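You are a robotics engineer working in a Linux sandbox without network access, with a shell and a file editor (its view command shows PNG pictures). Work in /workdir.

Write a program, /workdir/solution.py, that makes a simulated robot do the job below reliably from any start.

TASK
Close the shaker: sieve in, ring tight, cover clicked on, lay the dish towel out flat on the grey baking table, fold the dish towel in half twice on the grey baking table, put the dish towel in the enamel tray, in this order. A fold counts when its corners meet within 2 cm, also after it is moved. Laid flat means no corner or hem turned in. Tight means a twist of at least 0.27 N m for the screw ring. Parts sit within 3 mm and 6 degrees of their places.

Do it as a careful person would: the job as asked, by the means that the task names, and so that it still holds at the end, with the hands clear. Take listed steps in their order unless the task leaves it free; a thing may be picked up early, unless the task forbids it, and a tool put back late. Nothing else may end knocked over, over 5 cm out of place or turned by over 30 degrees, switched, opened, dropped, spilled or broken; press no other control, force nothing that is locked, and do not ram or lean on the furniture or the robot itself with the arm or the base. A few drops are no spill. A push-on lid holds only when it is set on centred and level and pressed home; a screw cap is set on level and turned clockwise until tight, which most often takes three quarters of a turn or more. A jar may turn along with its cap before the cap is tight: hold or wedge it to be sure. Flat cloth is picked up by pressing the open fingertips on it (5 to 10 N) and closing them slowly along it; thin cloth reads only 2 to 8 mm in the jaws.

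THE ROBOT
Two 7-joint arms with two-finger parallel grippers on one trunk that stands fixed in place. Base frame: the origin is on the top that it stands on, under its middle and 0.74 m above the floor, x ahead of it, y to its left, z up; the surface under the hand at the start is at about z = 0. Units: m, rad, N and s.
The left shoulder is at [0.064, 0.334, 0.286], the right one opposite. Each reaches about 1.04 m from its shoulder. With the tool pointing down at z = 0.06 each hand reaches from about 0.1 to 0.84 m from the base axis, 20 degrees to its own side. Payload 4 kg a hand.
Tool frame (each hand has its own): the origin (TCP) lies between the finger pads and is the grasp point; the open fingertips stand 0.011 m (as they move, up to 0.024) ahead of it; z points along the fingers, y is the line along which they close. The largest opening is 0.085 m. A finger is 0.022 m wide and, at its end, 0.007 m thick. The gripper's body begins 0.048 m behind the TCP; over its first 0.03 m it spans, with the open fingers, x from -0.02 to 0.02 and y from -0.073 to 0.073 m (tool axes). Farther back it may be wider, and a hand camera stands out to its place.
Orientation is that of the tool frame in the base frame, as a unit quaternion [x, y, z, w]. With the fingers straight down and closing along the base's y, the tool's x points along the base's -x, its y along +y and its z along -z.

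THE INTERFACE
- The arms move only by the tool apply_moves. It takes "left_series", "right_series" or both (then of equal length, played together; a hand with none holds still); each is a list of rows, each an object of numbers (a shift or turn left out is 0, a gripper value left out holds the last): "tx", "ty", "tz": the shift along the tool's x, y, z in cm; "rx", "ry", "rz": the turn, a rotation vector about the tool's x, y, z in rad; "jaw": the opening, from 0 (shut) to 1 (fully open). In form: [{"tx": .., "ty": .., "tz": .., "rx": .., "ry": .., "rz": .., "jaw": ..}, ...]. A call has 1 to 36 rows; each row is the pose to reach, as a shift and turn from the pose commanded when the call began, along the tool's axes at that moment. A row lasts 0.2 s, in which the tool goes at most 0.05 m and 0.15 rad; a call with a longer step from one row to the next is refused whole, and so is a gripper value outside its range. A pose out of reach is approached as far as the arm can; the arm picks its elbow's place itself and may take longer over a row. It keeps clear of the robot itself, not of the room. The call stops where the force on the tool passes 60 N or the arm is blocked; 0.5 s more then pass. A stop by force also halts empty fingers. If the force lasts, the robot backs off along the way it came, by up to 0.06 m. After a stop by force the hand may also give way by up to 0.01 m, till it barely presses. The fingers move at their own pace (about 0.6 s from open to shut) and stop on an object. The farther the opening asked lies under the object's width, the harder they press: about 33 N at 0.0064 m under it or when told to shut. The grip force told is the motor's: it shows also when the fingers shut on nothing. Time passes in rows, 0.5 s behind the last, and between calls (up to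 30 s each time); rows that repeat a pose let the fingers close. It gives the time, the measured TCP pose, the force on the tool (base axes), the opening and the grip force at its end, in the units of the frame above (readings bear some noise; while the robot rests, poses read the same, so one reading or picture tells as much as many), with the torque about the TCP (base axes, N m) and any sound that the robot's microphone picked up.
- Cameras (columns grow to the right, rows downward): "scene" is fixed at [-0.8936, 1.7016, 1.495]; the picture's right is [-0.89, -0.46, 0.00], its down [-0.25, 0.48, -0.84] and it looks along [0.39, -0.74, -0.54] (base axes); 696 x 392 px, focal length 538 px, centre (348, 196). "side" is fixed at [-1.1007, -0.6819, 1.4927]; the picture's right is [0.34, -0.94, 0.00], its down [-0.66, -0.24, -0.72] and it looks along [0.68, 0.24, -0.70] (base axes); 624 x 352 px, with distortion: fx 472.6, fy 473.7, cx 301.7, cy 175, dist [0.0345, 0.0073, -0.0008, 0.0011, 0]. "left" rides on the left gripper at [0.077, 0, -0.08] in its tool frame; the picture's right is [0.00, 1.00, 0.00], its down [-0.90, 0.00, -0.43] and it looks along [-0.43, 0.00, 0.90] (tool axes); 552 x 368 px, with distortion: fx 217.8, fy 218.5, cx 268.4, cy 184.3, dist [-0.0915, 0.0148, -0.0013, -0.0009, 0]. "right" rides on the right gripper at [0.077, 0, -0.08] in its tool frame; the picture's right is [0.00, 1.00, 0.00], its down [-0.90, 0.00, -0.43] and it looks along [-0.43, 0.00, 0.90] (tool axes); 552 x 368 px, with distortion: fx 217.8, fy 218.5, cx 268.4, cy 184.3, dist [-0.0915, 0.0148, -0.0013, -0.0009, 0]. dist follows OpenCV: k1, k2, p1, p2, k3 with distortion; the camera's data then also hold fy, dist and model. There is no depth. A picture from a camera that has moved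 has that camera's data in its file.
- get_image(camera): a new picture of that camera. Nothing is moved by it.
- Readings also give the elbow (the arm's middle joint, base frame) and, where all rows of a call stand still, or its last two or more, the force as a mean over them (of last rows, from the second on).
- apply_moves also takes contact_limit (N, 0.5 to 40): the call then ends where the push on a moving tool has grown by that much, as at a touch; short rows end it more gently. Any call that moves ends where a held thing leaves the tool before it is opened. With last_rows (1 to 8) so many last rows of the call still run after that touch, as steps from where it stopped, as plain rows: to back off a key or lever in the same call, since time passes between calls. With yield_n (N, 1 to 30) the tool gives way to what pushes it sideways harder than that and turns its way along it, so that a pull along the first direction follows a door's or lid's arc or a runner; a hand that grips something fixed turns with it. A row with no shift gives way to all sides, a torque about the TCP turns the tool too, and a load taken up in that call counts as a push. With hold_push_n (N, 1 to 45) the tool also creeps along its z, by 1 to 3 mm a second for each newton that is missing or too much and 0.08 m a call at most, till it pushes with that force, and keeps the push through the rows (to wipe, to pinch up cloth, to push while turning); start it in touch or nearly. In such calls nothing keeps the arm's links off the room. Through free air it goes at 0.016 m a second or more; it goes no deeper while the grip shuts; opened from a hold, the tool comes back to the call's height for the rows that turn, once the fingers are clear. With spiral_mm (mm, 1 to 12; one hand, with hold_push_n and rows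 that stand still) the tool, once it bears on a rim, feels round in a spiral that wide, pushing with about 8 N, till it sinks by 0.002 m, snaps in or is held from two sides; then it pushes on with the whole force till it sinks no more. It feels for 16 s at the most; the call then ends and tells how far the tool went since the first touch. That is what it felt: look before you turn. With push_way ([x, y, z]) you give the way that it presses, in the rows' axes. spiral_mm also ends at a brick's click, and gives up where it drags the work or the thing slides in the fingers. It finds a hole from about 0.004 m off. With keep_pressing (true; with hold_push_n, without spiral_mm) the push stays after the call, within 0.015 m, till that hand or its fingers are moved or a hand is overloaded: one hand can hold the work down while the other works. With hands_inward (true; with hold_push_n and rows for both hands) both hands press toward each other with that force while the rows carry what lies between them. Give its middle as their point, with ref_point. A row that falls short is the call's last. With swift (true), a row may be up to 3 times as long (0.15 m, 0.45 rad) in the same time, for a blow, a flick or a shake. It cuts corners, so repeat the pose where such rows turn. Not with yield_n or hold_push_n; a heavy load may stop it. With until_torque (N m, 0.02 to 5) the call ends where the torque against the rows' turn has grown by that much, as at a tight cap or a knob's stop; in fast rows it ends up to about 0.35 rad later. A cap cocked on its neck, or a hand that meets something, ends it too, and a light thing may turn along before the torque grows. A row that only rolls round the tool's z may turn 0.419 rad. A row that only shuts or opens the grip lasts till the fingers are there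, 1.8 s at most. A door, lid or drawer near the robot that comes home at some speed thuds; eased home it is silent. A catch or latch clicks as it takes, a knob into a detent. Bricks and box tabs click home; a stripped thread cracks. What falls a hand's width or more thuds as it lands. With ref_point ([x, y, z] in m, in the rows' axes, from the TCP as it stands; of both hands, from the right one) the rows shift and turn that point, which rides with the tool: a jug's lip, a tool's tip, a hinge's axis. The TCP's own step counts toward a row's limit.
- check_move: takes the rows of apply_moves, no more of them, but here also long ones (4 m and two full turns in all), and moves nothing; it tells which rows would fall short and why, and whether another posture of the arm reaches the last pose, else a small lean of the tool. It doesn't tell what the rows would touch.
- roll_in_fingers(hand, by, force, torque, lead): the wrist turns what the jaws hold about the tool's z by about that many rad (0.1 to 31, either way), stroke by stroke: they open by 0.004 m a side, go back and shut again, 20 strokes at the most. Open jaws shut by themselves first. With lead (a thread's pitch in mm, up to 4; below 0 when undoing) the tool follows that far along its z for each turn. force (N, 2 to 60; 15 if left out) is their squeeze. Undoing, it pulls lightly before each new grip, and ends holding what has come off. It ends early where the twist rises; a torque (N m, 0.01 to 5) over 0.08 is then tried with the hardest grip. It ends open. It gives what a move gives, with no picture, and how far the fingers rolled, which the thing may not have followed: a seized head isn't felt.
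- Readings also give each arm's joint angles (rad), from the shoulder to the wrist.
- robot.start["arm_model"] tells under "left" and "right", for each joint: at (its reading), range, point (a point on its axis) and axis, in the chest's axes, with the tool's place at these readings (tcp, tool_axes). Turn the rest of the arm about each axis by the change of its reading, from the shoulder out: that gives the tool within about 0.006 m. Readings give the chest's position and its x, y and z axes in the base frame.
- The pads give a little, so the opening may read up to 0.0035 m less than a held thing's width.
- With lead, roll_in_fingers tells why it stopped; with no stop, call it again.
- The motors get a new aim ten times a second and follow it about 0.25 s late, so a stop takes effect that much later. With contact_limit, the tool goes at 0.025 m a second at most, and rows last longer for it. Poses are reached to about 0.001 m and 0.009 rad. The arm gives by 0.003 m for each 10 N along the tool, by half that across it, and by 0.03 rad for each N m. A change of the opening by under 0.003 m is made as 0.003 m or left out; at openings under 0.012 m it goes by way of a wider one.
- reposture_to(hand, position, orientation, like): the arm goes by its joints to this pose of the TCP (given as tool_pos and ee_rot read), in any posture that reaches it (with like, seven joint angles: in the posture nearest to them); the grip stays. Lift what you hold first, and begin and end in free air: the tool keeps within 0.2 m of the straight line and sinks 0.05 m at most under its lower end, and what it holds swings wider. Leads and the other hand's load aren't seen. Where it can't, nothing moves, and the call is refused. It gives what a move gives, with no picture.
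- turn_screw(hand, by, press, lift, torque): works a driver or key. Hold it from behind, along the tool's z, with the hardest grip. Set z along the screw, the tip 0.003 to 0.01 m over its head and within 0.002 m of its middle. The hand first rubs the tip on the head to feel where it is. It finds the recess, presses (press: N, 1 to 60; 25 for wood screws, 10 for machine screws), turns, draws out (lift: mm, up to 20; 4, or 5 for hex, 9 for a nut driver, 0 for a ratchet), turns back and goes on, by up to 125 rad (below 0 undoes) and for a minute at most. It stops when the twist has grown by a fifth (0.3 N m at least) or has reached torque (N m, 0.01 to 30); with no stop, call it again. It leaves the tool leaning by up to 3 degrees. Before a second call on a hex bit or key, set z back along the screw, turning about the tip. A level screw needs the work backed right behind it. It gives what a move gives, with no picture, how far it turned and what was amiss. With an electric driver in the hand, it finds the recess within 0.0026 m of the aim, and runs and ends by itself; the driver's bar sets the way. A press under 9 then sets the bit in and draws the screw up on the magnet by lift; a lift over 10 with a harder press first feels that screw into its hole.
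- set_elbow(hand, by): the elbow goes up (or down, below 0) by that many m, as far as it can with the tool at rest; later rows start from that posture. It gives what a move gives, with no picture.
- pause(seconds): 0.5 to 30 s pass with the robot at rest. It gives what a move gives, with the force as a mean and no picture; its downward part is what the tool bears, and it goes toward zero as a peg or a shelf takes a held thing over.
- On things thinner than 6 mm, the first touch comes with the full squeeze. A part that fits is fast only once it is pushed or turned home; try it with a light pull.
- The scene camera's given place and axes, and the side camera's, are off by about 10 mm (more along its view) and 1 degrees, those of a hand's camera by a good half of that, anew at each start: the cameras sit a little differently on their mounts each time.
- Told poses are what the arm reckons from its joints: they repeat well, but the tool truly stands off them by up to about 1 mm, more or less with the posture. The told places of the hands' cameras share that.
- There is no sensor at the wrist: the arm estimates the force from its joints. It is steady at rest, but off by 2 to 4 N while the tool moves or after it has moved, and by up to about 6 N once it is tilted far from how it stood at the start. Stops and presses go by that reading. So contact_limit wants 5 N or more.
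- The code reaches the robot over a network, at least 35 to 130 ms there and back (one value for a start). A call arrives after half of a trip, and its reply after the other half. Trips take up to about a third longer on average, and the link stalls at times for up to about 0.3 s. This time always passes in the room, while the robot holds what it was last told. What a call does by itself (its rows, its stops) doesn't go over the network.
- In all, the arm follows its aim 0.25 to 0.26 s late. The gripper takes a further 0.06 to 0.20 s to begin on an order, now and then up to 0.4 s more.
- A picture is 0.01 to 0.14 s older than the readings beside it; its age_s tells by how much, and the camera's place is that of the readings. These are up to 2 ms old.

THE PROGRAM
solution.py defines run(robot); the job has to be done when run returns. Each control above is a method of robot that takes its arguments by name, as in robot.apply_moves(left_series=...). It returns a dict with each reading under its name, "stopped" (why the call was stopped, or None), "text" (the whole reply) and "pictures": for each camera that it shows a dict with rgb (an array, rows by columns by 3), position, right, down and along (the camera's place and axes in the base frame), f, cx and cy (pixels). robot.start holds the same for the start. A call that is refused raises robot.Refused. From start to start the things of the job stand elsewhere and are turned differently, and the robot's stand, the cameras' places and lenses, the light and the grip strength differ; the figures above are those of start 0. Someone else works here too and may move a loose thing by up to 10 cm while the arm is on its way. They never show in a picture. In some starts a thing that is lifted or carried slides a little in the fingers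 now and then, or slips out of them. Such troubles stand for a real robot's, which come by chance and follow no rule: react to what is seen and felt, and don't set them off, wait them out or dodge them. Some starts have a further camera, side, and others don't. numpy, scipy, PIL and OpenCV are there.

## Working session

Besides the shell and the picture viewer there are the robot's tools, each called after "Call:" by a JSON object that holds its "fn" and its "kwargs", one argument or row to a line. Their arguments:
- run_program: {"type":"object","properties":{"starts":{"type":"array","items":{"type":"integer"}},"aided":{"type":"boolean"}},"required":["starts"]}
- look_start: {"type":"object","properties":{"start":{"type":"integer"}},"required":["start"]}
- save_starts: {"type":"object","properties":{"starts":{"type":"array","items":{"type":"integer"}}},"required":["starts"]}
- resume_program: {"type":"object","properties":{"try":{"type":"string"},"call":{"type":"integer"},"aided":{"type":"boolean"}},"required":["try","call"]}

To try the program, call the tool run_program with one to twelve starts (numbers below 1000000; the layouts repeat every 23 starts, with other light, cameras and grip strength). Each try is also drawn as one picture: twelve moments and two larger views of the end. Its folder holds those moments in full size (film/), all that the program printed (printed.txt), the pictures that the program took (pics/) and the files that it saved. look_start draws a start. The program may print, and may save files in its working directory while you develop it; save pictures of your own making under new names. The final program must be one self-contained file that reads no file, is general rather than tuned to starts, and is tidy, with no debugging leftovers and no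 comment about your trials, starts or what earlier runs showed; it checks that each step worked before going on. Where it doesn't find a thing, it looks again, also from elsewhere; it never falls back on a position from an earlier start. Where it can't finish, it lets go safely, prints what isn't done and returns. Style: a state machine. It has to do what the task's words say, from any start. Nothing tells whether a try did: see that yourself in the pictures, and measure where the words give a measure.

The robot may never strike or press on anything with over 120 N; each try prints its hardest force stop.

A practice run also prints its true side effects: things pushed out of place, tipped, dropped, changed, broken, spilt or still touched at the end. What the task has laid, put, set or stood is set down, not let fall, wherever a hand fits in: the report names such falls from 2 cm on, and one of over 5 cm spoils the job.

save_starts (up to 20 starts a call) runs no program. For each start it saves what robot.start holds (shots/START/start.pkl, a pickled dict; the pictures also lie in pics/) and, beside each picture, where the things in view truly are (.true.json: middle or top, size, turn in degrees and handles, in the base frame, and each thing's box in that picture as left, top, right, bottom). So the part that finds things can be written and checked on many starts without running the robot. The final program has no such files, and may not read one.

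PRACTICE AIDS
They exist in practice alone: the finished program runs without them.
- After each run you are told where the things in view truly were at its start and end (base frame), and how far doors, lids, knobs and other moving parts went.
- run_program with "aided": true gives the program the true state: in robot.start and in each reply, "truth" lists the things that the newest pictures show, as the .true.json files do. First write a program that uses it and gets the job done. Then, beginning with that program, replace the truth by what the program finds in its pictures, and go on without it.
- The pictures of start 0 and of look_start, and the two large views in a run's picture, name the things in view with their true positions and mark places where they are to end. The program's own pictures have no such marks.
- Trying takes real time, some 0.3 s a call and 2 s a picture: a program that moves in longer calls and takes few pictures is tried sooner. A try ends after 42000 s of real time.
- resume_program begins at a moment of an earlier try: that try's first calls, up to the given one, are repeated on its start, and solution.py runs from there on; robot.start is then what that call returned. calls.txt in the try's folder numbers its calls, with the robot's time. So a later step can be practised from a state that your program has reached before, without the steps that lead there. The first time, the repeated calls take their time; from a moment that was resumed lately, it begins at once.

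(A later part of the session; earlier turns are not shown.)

```bash
cd /workdir; ls; wc -l src/*.py; cat src/d_shaker.py
```

```text
dev
pics
runs
shots
solution.py
src
start0
v
  279 src/a_base.py
  160 src/b_view.py
  189 src/c_parts.py
  433 src/d_shaker.py
  185 src/e_sight.py
  424 src/f_towel.py
  170 src/z_main.py
 1840 total

# ---------------------------------------------------------------- closing the shaker

def upright(axis):
    """The turn that takes the vertical to this axis."""
    return turned(unit(np.cross(Z, axis)) * math.acos(min(1.0, axis[2])))


def grip_place(part, base, axis, axes):
    """Where the TCP stands when the lowest corners of the pads are at the part's grip height."""
    width, height = part.grip
    lean = axes[:, 0] @ axis
    crossing = -np.clip(0.014 * lean, -0.007, 0.007)
    return base + axis * (height + (0.011 - abs(crossing)) * abs(lean)) - axes @ [crossing, 0, tip_ahead(width)]


class Shaker:
    """The right hand fetches the parts; the left one holds the can while they are screwed and pressed on."""

    CARRY = 0.175               # height of the TCP above everything on the board
    PLAY = 0.022                # how much wider than a part the jaws come down
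    TWIST = 0.45                # N m, with a margin over what counts as tight
    LEFT_REST = vec(0.45, 0.40, 0.25), down(0.25 * PI, 0.5)

    def __init__(self, arms, eyes):
        self.arms, self.eyes = arms, eyes
        self.board, self.can = None, None
        self.loose = {}                     # poses of the parts that lie about
        self.stack = {CAN: 0}               # the can and the parts on it, with the heights of their undersides
        self.carried = None                 # the part in the right hand and its pose in the tool's frame
        self.turned = 0                     # how far the ring has been screwed on
        self.way_out = None                 # how the left hand gets away from the can that it holds

    # -- seeing

    def find_board(self):
        for spot in ((0.27, 0.0), (0.45, -0.3), (0.3, -0.6), (0.5, 0.1)):
            self.arms.reposture('right', vec(*spot, 0.23), down(heading(spot - SHOULDER['right'][:2]) + 1.15 * PI, LOOK_DOWN))
            view = self.eyes.look('right')
            board = Board.rough(view)
            if board:
                return board, view
        raise Failed('the board with the shaker was not found')

    def prepare(self):
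        """Find the board and calibrate both cameras on it, then find the parts."""
        self.arms.reposture('left', *self.LEFT_REST)
        left = [self.eyes.look('left')]
        self.board, first = self.find_board()
        views = [first] + self.views_round(((0.12, -0.02, 0.18), 1.85, 0.55), ((0, -0.1, 0.19), 1.5, LOOK_DOWN),
                                           ((-0.01, -0.04, 0.2), 1.1, 0.3))
        self.board = calibrate(views)
        self.arms.travel('right', self.board.centre + vec(0.03, -0.1, 0.2), down(1.4 * PI, LOOK_DOWN))
        for offset, yaw, pitch in (((0.2, 0.02, 0.17), 0.1, 0.6), ((0.22, -0.03, 0.12), 0, 1.2)):
            left.append(self.eyes.look_from('left', self.board.centre + offset, down(yaw * PI, pitch)))
        calibrate(left, self.board)
        self.arms.travel('left', *self.LEFT_REST)
        self.find_parts(views + [self.eyes.look('right')])

    def views_round(self, *stations):
        load = self.carried and self.carried[0].solid(*self.carried[1])
        return [self.eyes.look_from('right', self.board.centre + offset, down(yaw * PI, pitch), load)
                for offset, yaw, pitch in stations]

    def survey(self, turn=0):
        """Look over the board and its surroundings anew."""
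        self.rise()
        stations = [((0.13, -0.03, 0.2), 1.5, LOOK_DOWN), ((0, -0.04, 0.2), 1.3, LOOK_DOWN), ((0.06, -0.12, 0.2), 1.5, LOOK_DOWN)]
        wider = [((0.2, 0.08, 0.22), 1.5, 0.3), ((0.2, -0.17, 0.22), 1.5, LOOK_DOWN)]
        self.find_parts(self.views_round(*(wider if turn else []), *stations), 0.21 + 0.09 * turn)

    def find_parts(self, views, reach=0.21):
        """Find the can, by what is or might be on top of it, and then the loose parts."""
        places = grid(self.board.centre, reach, 0.003)
        self.can, self.loose = None, {}
        feet, axes = CAN.resting(self.board, places)
        for top, height in [list(self.stack.items())[-1], *[(p, p.lands) for p in PARTS if p not in self.stack][:1]]:
            score, pose = search(top, views, feet + Z * height, axes, lambda _: (0.003, 0.003))
            if score > 0.25:
                self.can = CAN.resting(self.board, pose[0])[0]
                break
        else:
            return
        for part in (RING, COVER, SIEVE):
            if part not in self.stack and not (self.carried and part is self.carried[0]):
                others = self.others(part).items()
                free = np.all([norm((places - base)[:, :2]) > part.radius + other.radius - 0.006 for other, (base, _) in others], axis=0)
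                score, pose = search(part, views, *part.resting(self.board, places[free]), lambda base: part.slack(self.board, base),
                                     [other.solid(*pose) for other, pose in others])
                if score > 0.25:
                    self.loose[part] = pose

    def others(self, part):
        return {CAN: (self.can, Z), **{p: pose for p, pose in self.loose.items() if p is not part}}

    def locate(self, part):
        """Make sure that the can's place is known; tells whether this part's is."""
        for turn in range(2):
            if self.can is None or not (part is CAN or part in self.loose):
                self.survey(turn)
        if self.can is None:
            raise Failed('the can was not found')
        return part in self.loose

    def sight(self, part, base, axis, view, solids=(), reach=0.012):
        """Where a part is that should be near this pose, as one picture shows it; None if it is not there."""
        bases = grid(base, reach, 0.001) + Z * base[2]
        scores = part.evidence(bases, np.tile(axis, (len(bases), 1)), [view], solids)
        slack = (0.002, 0.003 if axis[2] > 0.998 else 0.01)
        base, axis, share = part.fit(bases[scores.argmax()], axis, [view], solids, (2.5, 1.5, 1.5), slack)
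        say('sight', part.name, base, 'score %.2f share %.2f' % (scores.max(), share), 'true', (thing(self.arms, part) or {}).get('centre'))  # DEV
        return (base, axis) if scores.max() > 0.25 and share > 0.55 and scores.max() * share > 0.22 else None

    def sight_can(self, view, solids=()):
        """Update the can's place from a picture of its top; tells whether it is still there."""
        top, height = list(self.stack.items())[-1]
        pose = self.sight(top, self.can + Z * height, Z, view, solids)
        self.can = pose and at_height(pose[0], self.can[2])
        return pose is not None

    def sight_held(self):
        """Update where the carried part, which may have slid, is in the fingers; gives the view and the part's hull."""
        part, (offset, axis) = self.carried
        view, place, frame = self.eyes.look('right'), self.arms.place('right'), self.arms.axes('right')
        base, seen, share = max((part.fit(place + frame @ offset - Z * slid, frame @ axis, [view], (), (6, 3, 2, 1.5), (0.008, 0.02))
                                 for slid in (0, 0.008)), key=lambda fit: fit[2])
        say('held', part.name, frame.T @ (base - place), 'was', offset, frame.T @ seen, share)  # DEV
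        if share > 0.6:
            self.carried = part, (frame.T @ (base - place), axis)
        return view, part.solid(base, seen)

    def look_down_on_can(self):
        axes = down(1.25 * PI, LOOK_DOWN)
        self.rise()
        return self.eyes.look_from('right', self.can + Z * 0.165 - unit(axes[:, 0] * [1, 1, 0]) * 0.04, axes)

    def see_can(self):
        """Look straight down on the can, and search for it if it has been moved."""
        for _ in range(3):
            self.locate(CAN)
            if self.sight_can(self.look_down_on_can()):
                return
        raise Failed('the can cannot be made out')

    # -- planning

    def room(self, position, axes, width, part=None):
        """Least distance of a hand from the can, the loose parts other than `part`, the board and the table."""
        centres, radii = hand_spheres(position, axes, width)
        gaps = [centres[:, 2] + 0.008, np.hypot(np.maximum(self.board.beyond(centres)[0], 0),
                                                np.maximum(centres[:, 2] - BOARD_TOP, 0)) + 0.008]
        for other, (base, axis) in self.others(part).items():
            if other is not part:
                top = base[2] + (0.11 if other is CAN else other.height + other.radius * norm(axis[:2]))
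                gaps.append(np.hypot(np.maximum(norm((centres - base)[:, :2]) - other.radius, 0),
                                     np.maximum(centres[:, 2] - top, 0)))
        return (np.min(gaps, axis=0) - radii).min()

    def plan_grip(self, part, base, axis, usual=False):
        """A way to the part: high point, hover point, grip point and the hand's axes. None if there is none."""
        plans, width = [], part.grip[0] + self.PLAY
        for yaw in np.arange(0.75, 2.3, 1 / 12) * PI:
            for pitch in (LOOK_DOWN,) if usual else (LOOK_DOWN, 0.2, 0.65, 0, 0.9):
                axes = upright(axis) @ down(yaw, pitch)
                goal = grip_place(part, base, axis, axes)
                hover = goal + axis * 0.045
                for back in (0, 0.12):
                    high = at_height(hover - axes[:, 2] * back, self.CARRY)
                    room = min(self.room(p, axes, width, part) for p in (goal, hover, 0.7 * hover + 0.3 * high, 0.3 * hover + 0.7 * high))
                    wrist = goal - axes[:, 2] * 0.3
                    crowding = max(0, 0.2 - norm((wrist - SHOULDER['left'])[:2]))
                    cost = (abs(yaw - 1.45 * PI) * 0.3 + (pitch != LOOK_DOWN) * 0.6 + abs(axes[2, 1]) * 3
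                            + max(0, 0.008 - room) * 300 + crowding * 15 + back * (1 if crowding == 0 else -1))
                    if room > 0.004:
                        plans.append((cost, high, hover, goal, axes))
        for _, high, hover, goal, axes in sorted(plans, key=lambda plan: plan[0])[:30]:
            if self.arms.reaches('right', to(high, axes, width), to(hover), to(goal)):
                say('grip plan', part.name, 'cost %.2f' % _, 'z', axes[:, 2], 'x', axes[:, 0], 'room', self.room(goal, axes, width, part))  # DEV
                return high, hover, goal, axes
        return None

    # -- handling

    def rise(self):
        place = self.arms.place('right')
        if place[2] < self.CARRY - 0.01:
            self.arms.move('right', to(at_height(place, self.CARRY)))

    def to_hub(self):
        self.rise()
        self.unwind()
        self.arms.travel('right', self.board.centre + vec(0.05, -0.05, self.CARRY), down(1.4 * PI, LOOK_DOWN))

    def unwind(self):
        """Give the right arm a plain posture again if its wrist has gone round the far side of its straight pose."""
        for place in ((0.3, 0, 0.24), (0.42, -0.1, 0.3), (0.45, -0.35, 0.35)):
            if abs(self.arms.reading['right_joint angles'][4]) > 1.3:
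                with contextlib.suppress(Failed):
                    self.arms.move('right', to(place))
                with contextlib.suppress(Failed):
                    self.arms.reposture('right', place, down(1.25 * PI, 0.2))

    def check_hold(self):
        part = self.carried[0]
        if not part.grip[0] - 0.005 < self.arms.width('right') < 2 * part.radius + 0.003:
            self.carried = None
            raise Failed(f'the {part.name} is not in the jaws')

    def pick(self, part):
        """Take a part up from where it lies."""
        arms, (base, axis) = self.arms, self.loose[part]
        self.unwind()
        plan = self.plan_grip(part, base, axis)
        if plan is None:
            self.to_hub()
            plan = self.plan_grip(part, base, axis)
        if plan is None:
            del self.loose[part]
            raise Failed(f'no grip on the {part.name} is within reach')
        high, hover, goal, axes = plan
        del self.loose[part]
        arms.move('right', to(high, axes, part.grip[0] + self.PLAY), to(hover))
        pose = self.sight(part, base, axis, self.eyes.look('right'), [CAN.solid(self.can, Z)], 0.006)
        if pose is None:
            arms.move('right', to(high))
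            raise Failed(f'the {part.name} is not where it lay')
        base, axis = pose
        goal = grip_place(part, base, axis, axes)
        arms.move('right', to(goal + axis * 0.02))
        if arms.feel('right', goal - arms.place('right'), 9) and norm(arms.place('right') - goal) > 0.003:
            arms.move('right', to(hover), to(high))
            raise Failed(f'the fingers came down on the {part.name}')
        arms.go({'right': to(goal, width=part.grip[0] + 0.005)}, {'right': to(width=part.grip[0] - 0.006), 'rows': 2})
        frame = arms.axes('right')
        self.carried = part, (frame.T @ (base - arms.place('right')) * [1, 0, 1], unit(frame.T @ axis * [1, 0, 1]))
        self.check_hold()
        arms.move('right', to(hover), to(high))
        self.unwind()
        self.check_hold()

    def put_aside(self):
        """Set the carried part down flat on a free spot."""
        arms, (part, held) = self.arms, self.carried
        self.locate(CAN)
        spots = grid(self.board.centre, 0.2, 0.01)
        beyond = self.board.beyond(spots)[0]
        spots = spots[(beyond < -0.02) | (beyond > part.radius + 0.02)]
        free = np.min([norm((spots - base)[:, :2]) - other.radius * (2 if other is CAN else 1)
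                       for other, (base, _) in self.others(part).items()], axis=0)
        cramped = np.maximum(0.46 - norm((spots - SHOULDER['right'])[:, :2]), 0)
        cost = norm(spots - self.board.centre - X * 0.04) - 4 * np.minimum(free, 0.065) + 5 * cramped + (spots[:, 0] < 0.09)
        pitch = math.atan2(held[1][0], -held[1][2])
        self.rise()
        arms.move('right', to(self.board.centre + vec(0.05, -0.04, self.CARRY), down(1.45 * PI, pitch)))
        for spot in spots[np.argsort(cost)[:40:2]]:
            base = part.resting(self.board, spot)[0]
            for yaw in (1.5, 1.25, 1.75, 1.0):
                axes = down(yaw * PI, pitch)
                goal = base - axes @ held[0]
                way = to(at_height(goal, self.CARRY), axes), to(goal + Z * 0.016)
                if self.room(goal, axes, part.grip[0] + self.PLAY, part) > 0.006 and arms.reaches('right', *way):
                    arms.move('right', *way)
                    self.check_hold()
                    arms.feel('right', -Z * 0.022)
                    self.let_go()
                    self.loose[part] = base, Z
                    return
        raise Failed(f'there is no free spot for the {part.name}')

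    def let_go(self):
        self.arms.leave({'right': to(width=self.arms.width('right') + 0.014), 'rows': 3})
        self.carried = None
        self.arms.leave({'right': to(at_height(self.arms.place('right'), self.CARRY))})

    def fetch(self, part):
        """Take a part up in the usual grip, in which the camera looks down its axis."""
        for _ in range(3):
            level = self.loose[part][1][2] > 0.998
            self.pick(part)
            axis = self.carried[1][1]
            if level and abs(math.atan2(axis[0], -axis[2]) - LOOK_DOWN) < 0.05 and abs(self.arms.width('right') - part.grip[0]) < 0.003:
                return
            self.put_aside()
        raise Failed(f'the {part.name} could not be gripped squarely')

    def set_on(self):
        """Set the carried part on the can."""
        arms, part = self.arms, self.carried[0]

        def held():
            return arms.axes('right') @ self.carried[1][0]

        for yaw in (1.25, 1.5, 1.1, 1.35):
            self.locate(CAN)
            axes = down(yaw * PI, LOOK_DOWN)
            stand = self.can + Z * 0.115 - unit(axes[:, 0] * [1, 1, 0]) * 0.062 - axes @ self.carried[1][0]
            arms.move('right', to(at_height(arms.place('right'), self.CARRY)), to(at_height(stand, self.CARRY), axes), to(stand), to())
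            self.check_hold()
            view, load = self.sight_held()
            if not self.sight_can(view, [load]):
                continue
            goal = self.can + Z * part.lands - held()
            above = goal + Z * (0.025 if part is RING else 0.014)
            arms.move('right', to(at_height(goal, stand[2])), to(above))
            arms.settle('right', above, axes)
            touched = arms.feel('right', goal - arms.place('right') - Z * 0.009)
            if arms.place('right')[2] > goal[2] + 0.003:
                self.sight_held()
            short = (arms.place('right') + held() - self.can)[2] - part.lands
            say('set', part.name, touched, 'short', short, 'off', (arms.place('right') - goal)[:2], 'true', thing(arms, part), thing(arms, 'shaker can'))  # DEV
            if touched and short < 0.004:
                return self.let_go()
        raise Failed(f'the {part.name} does not go on')

    def mount(self, part):
        """Fetch a part, set it on the can and see that it sits there. If it lies nowhere else, it may be there already."""
        if part in self.stack:
            return self.see_can()
        if self.locate(part):
            self.fetch(part)
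            self.set_on()
        base, _, share = part.fit(self.can + Z * part.lands, Z, [self.look_down_on_can()], (), (4, 2, 1.5), (0.005, 0.003))
        say('sits', part.name, base - self.can - Z * part.lands, share, 'true', thing(self.arms, part), thing(self.arms, 'shaker can'))  # DEV
        if share < 0.7 or norm((base - self.can)[:2]) > 0.005:
            raise Failed(f'the {part.name} does not sit on the can')
        self.stack[part] = part.lands

    def hold_can(self):
        """The left hand takes the can low down from the side."""
        arms, ways = self.arms, []
        self.arms.move('right', to(at_height(arms.place('right'), self.CARRY + 0.02), down(1.1 * PI, 0.2)))
        arms.travel('left', self.can + vec(0.17, 0.03, 0.14), down(0.05 * PI, 1.1), OPEN)
        for angle in (0, -0.15, 0.2, -0.3, 0.4, 0.7, -0.5, 1.0):
            axes, out = down(angle, 1.4), turned(Z * angle)[:, 0]
            goal = at_height(self.can + out * 0.004, 0.046)
            way = [goal + out * 0.1 + Z * 0.05, goal + out * 0.065 + Z * 0.003, goal]
            room = min(self.room(p, axes, OPEN, CAN) for p in way + [(way[1] + goal) / 2])
            ways.append((max(0, 0.012 - room), len(ways), way, axes))
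        for lack, _, way, axes in sorted(ways):
            if lack < 0.009 and arms.reaches('left', *[to(p, axes) for p in way]):
                arms.move('left', *[to(p, axes) for p in way[:2]])
                if arms.feel('left', way[2] - arms.place('left'), 10) and norm(arms.place('left') - way[2]) > 0.01:
                    arms.move('left', to(way[1]), to(way[0]))
                    raise Failed('the left hand met something on its way to the can')
                arms.go({'left': to(way[2], width=0.062), 'rows': 2}, {'left': to(width=0.046), 'rows': 2})
                self.way_out = way[1::-1]
                if abs(arms.width('left') - 2 * CAN.radius) > 0.004:
                    raise Failed('the left hand missed the can')
                if not self.sight_can(self.eyes.look('right')):
                    raise Failed('the can is not in sight')
                return
        raise Failed('the left hand cannot reach the can')

    def release_can(self):
        if self.way_out:
            self.arms.leave({'left': to(width=OPEN), 'rows': 3})
            self.arms.move('left', *[to(p) for p in self.way_out])
            self.way_out = None
        self.arms.travel('left', *self.LEFT_REST)

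    # -- steps

    def put_sieve_in(self):
        self.mount(SIEVE)

    def screw_ring_on(self):
        arms = self.arms
        self.mount(RING)
        self.hold_can()
        goal = self.can + Z * (RING.seat + 0.006 + tip_ahead(RING.grip[0]))
        arms.move('right', to(goal + Z * 0.04, down(PI), 0.078), to(goal))
        arms.settle('right', goal, down(PI))
        for _ in range(2):
            text = arms.call('roll_in_fingers', hand='right', by=12, force=20, torque=self.TWIST, lead=3)['text']
            self.turned += number_after('fingers rolled:', text)
            self.stack[RING] = RING.seat
            say('true', thing(arms, RING), thing(arms, 'shaker can'))  # DEV
            if 'torque asked' in text:
                break
        arms.leave({'right': to(width=0.08)})
        arms.leave({'right': to(at_height(goal, self.CARRY))})
        self.eyes.look('left')  # DEV
        self.release_can()
        if 'torque asked' not in text or self.turned < 3:
            raise Failed('the ring did not come tight')

    def click_cover_on(self):
        arms = self.arms
        self.mount(COVER)
        self.hold_can()
        axes = down(1.1 * PI)
        home = self.can + Z * (COVER.seat + COVER.height + tip_ahead(0.016))
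        arms.move('right', to(home + Z * 0.04, axes, 0.016), to(home + Z * 0.014))
        arms.feel('right', -Z * 0.018)
        snapped = self.press_home()
        short = (arms.place('right') - home)[2]
        arms.leave({'right': to(at_height(home, self.CARRY))})
        self.eyes.look('left')  # DEV
        say('pressed', snapped, short, 'true', thing(arms, COVER), thing(arms, 'shaker can'))  # DEV
        self.release_can()
        if not snapped and short > 0.001:
            raise Failed('the cover did not click on')

    def press_home(self):
        """Press harder and harder, up to 55 N; tells whether the cover was heard to snap."""
        for push in (20, 36, 45, 50, 55):
            if push <= 45:
                reply = self.arms.call('apply_moves', right_series=[{}] * 6, hold_push_n=push)
            else:
                further = np.clip(0.03 * (push - self.arms.force('right')[2]), 0, 0.2)
                reply = self.arms.call('apply_moves', right_series=[{'tz': float(further)}] * 3)
            if any(word in reply['text'] for word in ('snap', 'click')):
                return True
        return False

    def recover(self):
        """After a failure: nothing in the hands, both clear of the can, and nothing taken for known."""
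        if self.board is None:
            return
        if self.carried and self.arms.width('right') < self.carried[0].grip[0] - 0.005:
            self.carried = None
        self.arms.leave({'right': to(at_height(self.arms.place('right'), max(self.CARRY, self.arms.place('right')[2])))})
        self.release_can()
        self.unwind()
        self.can = None
        if self.carried:
            self.put_aside()
            self.can = None


def number_after(label, text):
    return float(text.split(label)[1].split()[0]) if label in text else 0.0
```

```bash
cd /workdir; cat src/a_base.py
```

```text
"""Close a shaker, then lay out, fold and put away a dish towel, with two arms and their hand cameras."""
import collections
import contextlib
import itertools
import math
import os, pickle, time  # DEV

import cv2
import numpy as np
from scipy.interpolate import CubicHermiteSpline
from scipy.ndimage import gaussian_filter1d, minimum_filter1d
from scipy.optimize import least_squares
from scipy.spatial.transform import Rotation as Rot

PI = math.pi
X, Y, Z = np.eye(3)
HANDS = ('left', 'right')
SIDE = {'left': 1, 'right': -1}
OTHER = {'left': 'right', 'right': 'left'}
SHOULDER = {h: np.array([0.06, 0.33 * SIDE[h], 0.286]) for h in HANDS}
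OPEN = 0.085                    # widest opening of the jaws
LOOK_DOWN = 0.44                # pitch of a hand whose camera looks straight down
WALL_X, WALL_Y = 0.73, -0.925
CUPBOARD_X, CUPBOARD_Z = 0.405, 0.745
_log = []  # DEV
def say(*a):  # DEV
    if not _log: _log.append(open('log.txt', 'a', buffering=1))  # DEV
    print(*[np.round(x, 4).tolist() if isinstance(x, (np.ndarray, float)) else x for x in a], file=_log[0])  # DEV


class Failed(Exception):
    """A step did not work out; the state machine decides what follows."""


class Parted(Failed):
    """A move ended because something that the fingers touched has left them."""


# ---------------------------------------------------------------- geometry

def vec(*values):
    return np.array(values, float)


def norm(v):
    return np.linalg.norm(v, axis=-1)


def unit(v):
    return np.asarray(v, float) / np.maximum(norm(v), 1e-12)[..., None]


def turned(rotvec):
    return Rot.from_rotvec(rotvec).as_matrix()


def at_height(p, z):
    return vec(p[0], p[1], z)


def heading(v):
    return math.atan2(v[1], v[0])


def wrapped(angle, period=2 * PI):
    return (angle + period / 2) % period - period / 2


def down(yaw, pitch=0.0):
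    """Fingers down. At yaw pi the camera is on the +x side; pitch leans the fingers toward the camera."""
    return turned(Z * yaw) @ np.diag([-1.0, 1.0, -1.0]) @ turned(Y * pitch)


def inward(hand, pitch, swing=0.0):
    """Fingers leaning toward the other arm with the camera beneath; swing points them toward +x."""
    return down(PI + SIDE[hand] * (PI / 2 + swing), -pitch)


def tip_ahead(width):
    """How far the fingertips stand ahead of the TCP at an opening."""
    return 0.011 + 0.013 * (1 - (width / OPEN) ** 2)


def to(position=None, axes=None, width=None):
    """One hand's part of a key pose; what is left out stays as it is."""
    return None if position is None else np.array(position, float), axes, width


def hand_spheres(position, axes, width):
    """Centres and radii of spheres that stand for the fingers, the gripper, its camera and the wrist."""
    tip, half = tip_ahead(width), width / 2
    finger = [(half + 0.0035, tip - 0.003, 0.003), (half + 0.005, tip - 0.016, 0.005),
              (half + 0.009, tip - 0.034, 0.008), (0.6 * half + 0.036, -0.06, 0.013)]
    balls = [(x * max(0.004, 0.011 - r), y * s, z, r) for y, z, r in finger for x in (-1, 1) for s in (-1, 1)]
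    balls += [(0, 0, -0.075, 0.03), (0, 0, -0.11, 0.042), (0, 0, -0.2, 0.05), (0, 0, -0.31, 0.055),
              (0.077, 0, -0.085, 0.025), (0.06, 0, -0.17, 0.04)]
    balls = np.array(balls)
    return position + balls[:, :3] @ axes.T, balls[:, 3]


def room_clearance(position, axes):
    """Distance of a hand's body from the table, the walls and the cupboard."""
    centres, radii = hand_spheres(position, axes, 0.04)
    x, y, z = centres[-10:].T
    cupboard = np.hypot(np.maximum(CUPBOARD_X - x, 0), np.maximum(CUPBOARD_Z - z, 0))
    return (np.min([cupboard, WALL_X - x, y - WALL_Y, z], axis=0) - radii[-10:]).min()


# ---------------------------------------------------------------- motion

class Chain:
    """Kinematics of one arm, used to choose plain elbow-up postures."""

    def __init__(self, start, hand):
        model, chest = start['arm_model'][hand], np.array(start['chest position'])
        self.at, self.range = np.array(model['at']), np.array(model['range'])
        self.points, self.axes = np.array(model['point']) + chest, unit(model['axis'])
        self.tcp = np.array(model['tcp']) + chest
        self.tool = Rot.from_matrix(np.array(model['tool_axes']).T).as_matrix()

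    def forward(self, joints):
        axes, shift = np.eye(3), np.zeros(3)
        for point, step in zip(self.points, turned(self.axes * (joints - self.at)[:, None])):
            shift, axes = shift + axes @ (point - step @ point), axes @ step
        return axes @ self.tcp + shift, axes @ self.tool

    def posture(self, position, axes):
        def misfit(joints):
            p, r = self.forward(joints)
            return np.r_[(p - position) * 10, Rot.from_matrix(r.T @ axes).as_rotvec() * 3,
                         joints * [0, 0.002, 0.02, 0, 0.004, 0, 0.002]]

        low, high = self.range[:, 0] + 0.05, self.range[:, 1] - 0.05
        low[5] = 0.05
        base = heading(position - self.points[0]) * self.axes[0][2]
        seeds = [np.clip([base, 0.5, 0, 1.6, 0, 1.0, roll], low + 0.01, high - 0.01) for roll in (0, 2, -2)]
        return min((least_squares(misfit, q, bounds=(low, high)) for q in seeds), key=lambda fit: fit.cost).x


class Arms:
    """Moves both hands through key poses given in the base frame, and keeps the newest readings."""

    def __init__(self, robot):
        self.robot, self.reading = robot, robot.start
        self.calls, self.truth = 0, robot.start.get('truth')  # DEV
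        if 'arm_model' not in robot.start: robot.start['arm_model'] = pickle.load(open('/workdir/shots/0/start.pkl', 'rb'))['arm_model']; robot.start.setdefault('chest position', [0, 0, 0.2858])  # DEV
        self.chain = {h: Chain(robot.start, h) for h in HANDS}

    def place(self, hand):
        return np.array(self.reading[hand + '_tool_pos'])

    def axes(self, hand):
        return Rot.from_quat(self.reading[hand + '_ee_rot']).as_matrix()

    def width(self, hand):
        return self.reading[hand + '_gripper_width']

    def force(self, hand):
        return np.array(self.reading[hand + '_force'])

    def call(self, control, **arguments):
        t0 = time.time(); self.calls += 1  # DEV
        try:
            reply = getattr(self.robot, control)(**arguments)
        except self.robot.Refused as refusal:
            say(self.calls, control, 'REFUSED', refusal)  # DEV
            raise Failed(f'{control} was refused: {refusal}') from None
        if 'left_tool_pos' in reply:
            self.reading = reply
            say(self.calls, control[:5], 't=%.1f(%d)' % (reply['time'], time.time() - t0), *['%s %s F%s w%.4f g%d' % (h[0], np.round(self.place(h), 4).tolist(), reply[h + '_force'], self.width(h), reply[h + '_gripper_force']) for h in HANDS if h + '_series' in arguments or arguments.get('hand') == h])  # DEV
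            [say('    |', l[:200]) for l in reply['text'].split('\n') if not l.startswith(('time:', 'left_', 'right_', 'chest', 'left joints', 'right joints', 'stops so'))]  # DEV
        if control == 'check_move' and 'short' in reply['text']: say(self.calls, 'check', reply['text'][:150])  # DEV
        if reply.get('truth'): self.truth = reply['truth']  # DEV
        return reply

    def series(self, hand, poses):
        """Rows for apply_moves that lead through these poses."""
        origin, frame = self.place(hand), self.axes(hand)
        rows = []
        for position, axes, width in poses:
            change = np.r_[frame.T @ (position - origin) * 100, Rot.from_matrix(frame.T @ axes).as_rotvec()]
            rows.append(dict(zip(('tx', 'ty', 'tz', 'rx', 'ry', 'rz'), change.tolist())))
            if width is not None:
                rows[-1]['jaw'] = float(np.clip(width / OPEN, 0, 1))
        return rows

    def path(self, keys, step, soft):
        """One pose per row and hand. Corners are rounded over `soft` rows, else the ends are eased."""
        hands = [h for h in HANDS if any(h in key for key in keys)]
        now = {h: (self.place(h), self.axes(h)) for h in hands}
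        poses = {h: [] for h in hands}
        for index, key in enumerate(keys):
            legs, count = {}, key.get('rows', 1)
            for h in hands:
                (p, r), (q, s, width) = now[h], key.get(h, to())
                now[h] = q, s = p if q is None else q, r if s is None else s
                legs[h] = p, r, q - p, Rot.from_matrix(r.T @ s).as_rotvec(), width
                count = max(count, math.ceil(max(norm(q - p) / step, norm(legs[h][3]) / 0.135)))
            shares = [1.0] * count
            if not soft and count >= 3 and index == len(keys) - 1:
                shares[-1:] = [0.7, 0.3]
            if not soft and count >= 3 and index == 0:
                shares[:1] = [0.3, 0.7]
            for u in np.cumsum(shares) / sum(shares):
                for h, (p, r, shift, turn, width) in legs.items():
                    poses[h].append((p + shift * u, r @ turned(turn * u), width))
        for h in hands if soft else ():
            padded = [(self.place(h), self.axes(h), None)] * (soft - 1) + poses[h] + poses[h][-1:] * (soft - 1)
            windows = [padded[i:i + soft] for i in range(len(padded) - soft + 1)]
            poses[h] = [(np.mean([p for p, _, _ in w], axis=0),
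                         Rot.from_matrix([r for _, r, _ in w]).mean().as_matrix(), w[0][2]) for w in windows]
        return poses

    def go(self, *keys, step=0.046, soft=0, **options):
        """Move through key poses, each a dict of hand: to(...), with 'rows' for its least duration."""
        poses = self.path(keys, step, soft)
        for h, rows in poses.items():
            least = min(0.008, room_clearance(self.place(h), self.axes(h)) - 0.002)
            if min(room_clearance(p, r) for p, r, _ in rows) < least:
                raise Failed(f'the {h} hand would come too near the furniture')
        count = len(next(iter(poses.values())))
        size = math.ceil(count / math.ceil(count / 36))
        for first in range(0, count, size):
            rows = {h + '_series': self.series(h, poses[h][first:first + size]) for h in poses}
            reply = self.call('apply_moves', **rows, **options)
            if 'out of reach' in reply['text']:
                raise Failed('a pose was out of reach')
            if reply['stopped'] and 'as was asked' not in reply['text']:
                raise (Parted if 'left the tool' in reply['text'] else Failed)(reply['stopped'])
            if reply['stopped']:
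                break
        return reply

    def move(self, hand, *keys, **options):
        return self.go(*[{hand: key} for key in keys], **options)

    def grip(self, hand, width, rows=2):
        return self.go({hand: to(width=width), 'rows': rows})

    def leave(self, key, **options):
        """Move to one key pose with fingers that are not meant to keep what they touch."""
        for _ in range(3):
            try:
                return self.go(key, **options)
            except Parted:
                pass
        return self.go(key, **options)

    def settle(self, hand, position, axes):
        """Take out what is left of the arm's following error."""
        if norm((self.place(hand) - position)[:2]) > 0.0005:
            self.go({hand: to(position, axes), 'rows': 2})

    def feel(self, hand, shift, limit=6):
        """Move slowly until the hand or its load touches something; tells whether it did."""
        return bool(self.move(hand, to(self.place(hand) + shift), step=0.004, contact_limit=limit)['stopped'])

    def reaches(self, hand, *keys):
        poses = self.path([{hand: key} for key in keys], 1.0, 0)[hand]
        if min(room_clearance(p, r) for p, r, _ in poses) < 0.008:
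            return False
        poses = poses[::-1][::math.ceil(len(poses) / 12)][::-1] if len(poses) > 36 else poses
        return 'fall short' not in self.call('check_move', **{hand + '_series': self.series(hand, poses)})['text']

    def reposture(self, hand, position, axes):
        position = np.array(position, float)
        self.call('reposture_to', hand=hand, position=position.tolist(),
                  orientation=Rot.from_matrix(axes).as_quat().tolist(),
                  like=self.chain[hand].posture(position, axes).tolist())

    def travel(self, hand, position, axes, width=None):
        """Go through free air: straight if the arm can, else by its joints."""
        if self.reaches(hand, to(position, axes, width)):
            self.move(hand, to(position, axes, width))
        else:
            self.reposture(hand, position, axes)
            if width is not None:
                self.grip(hand, width)
```

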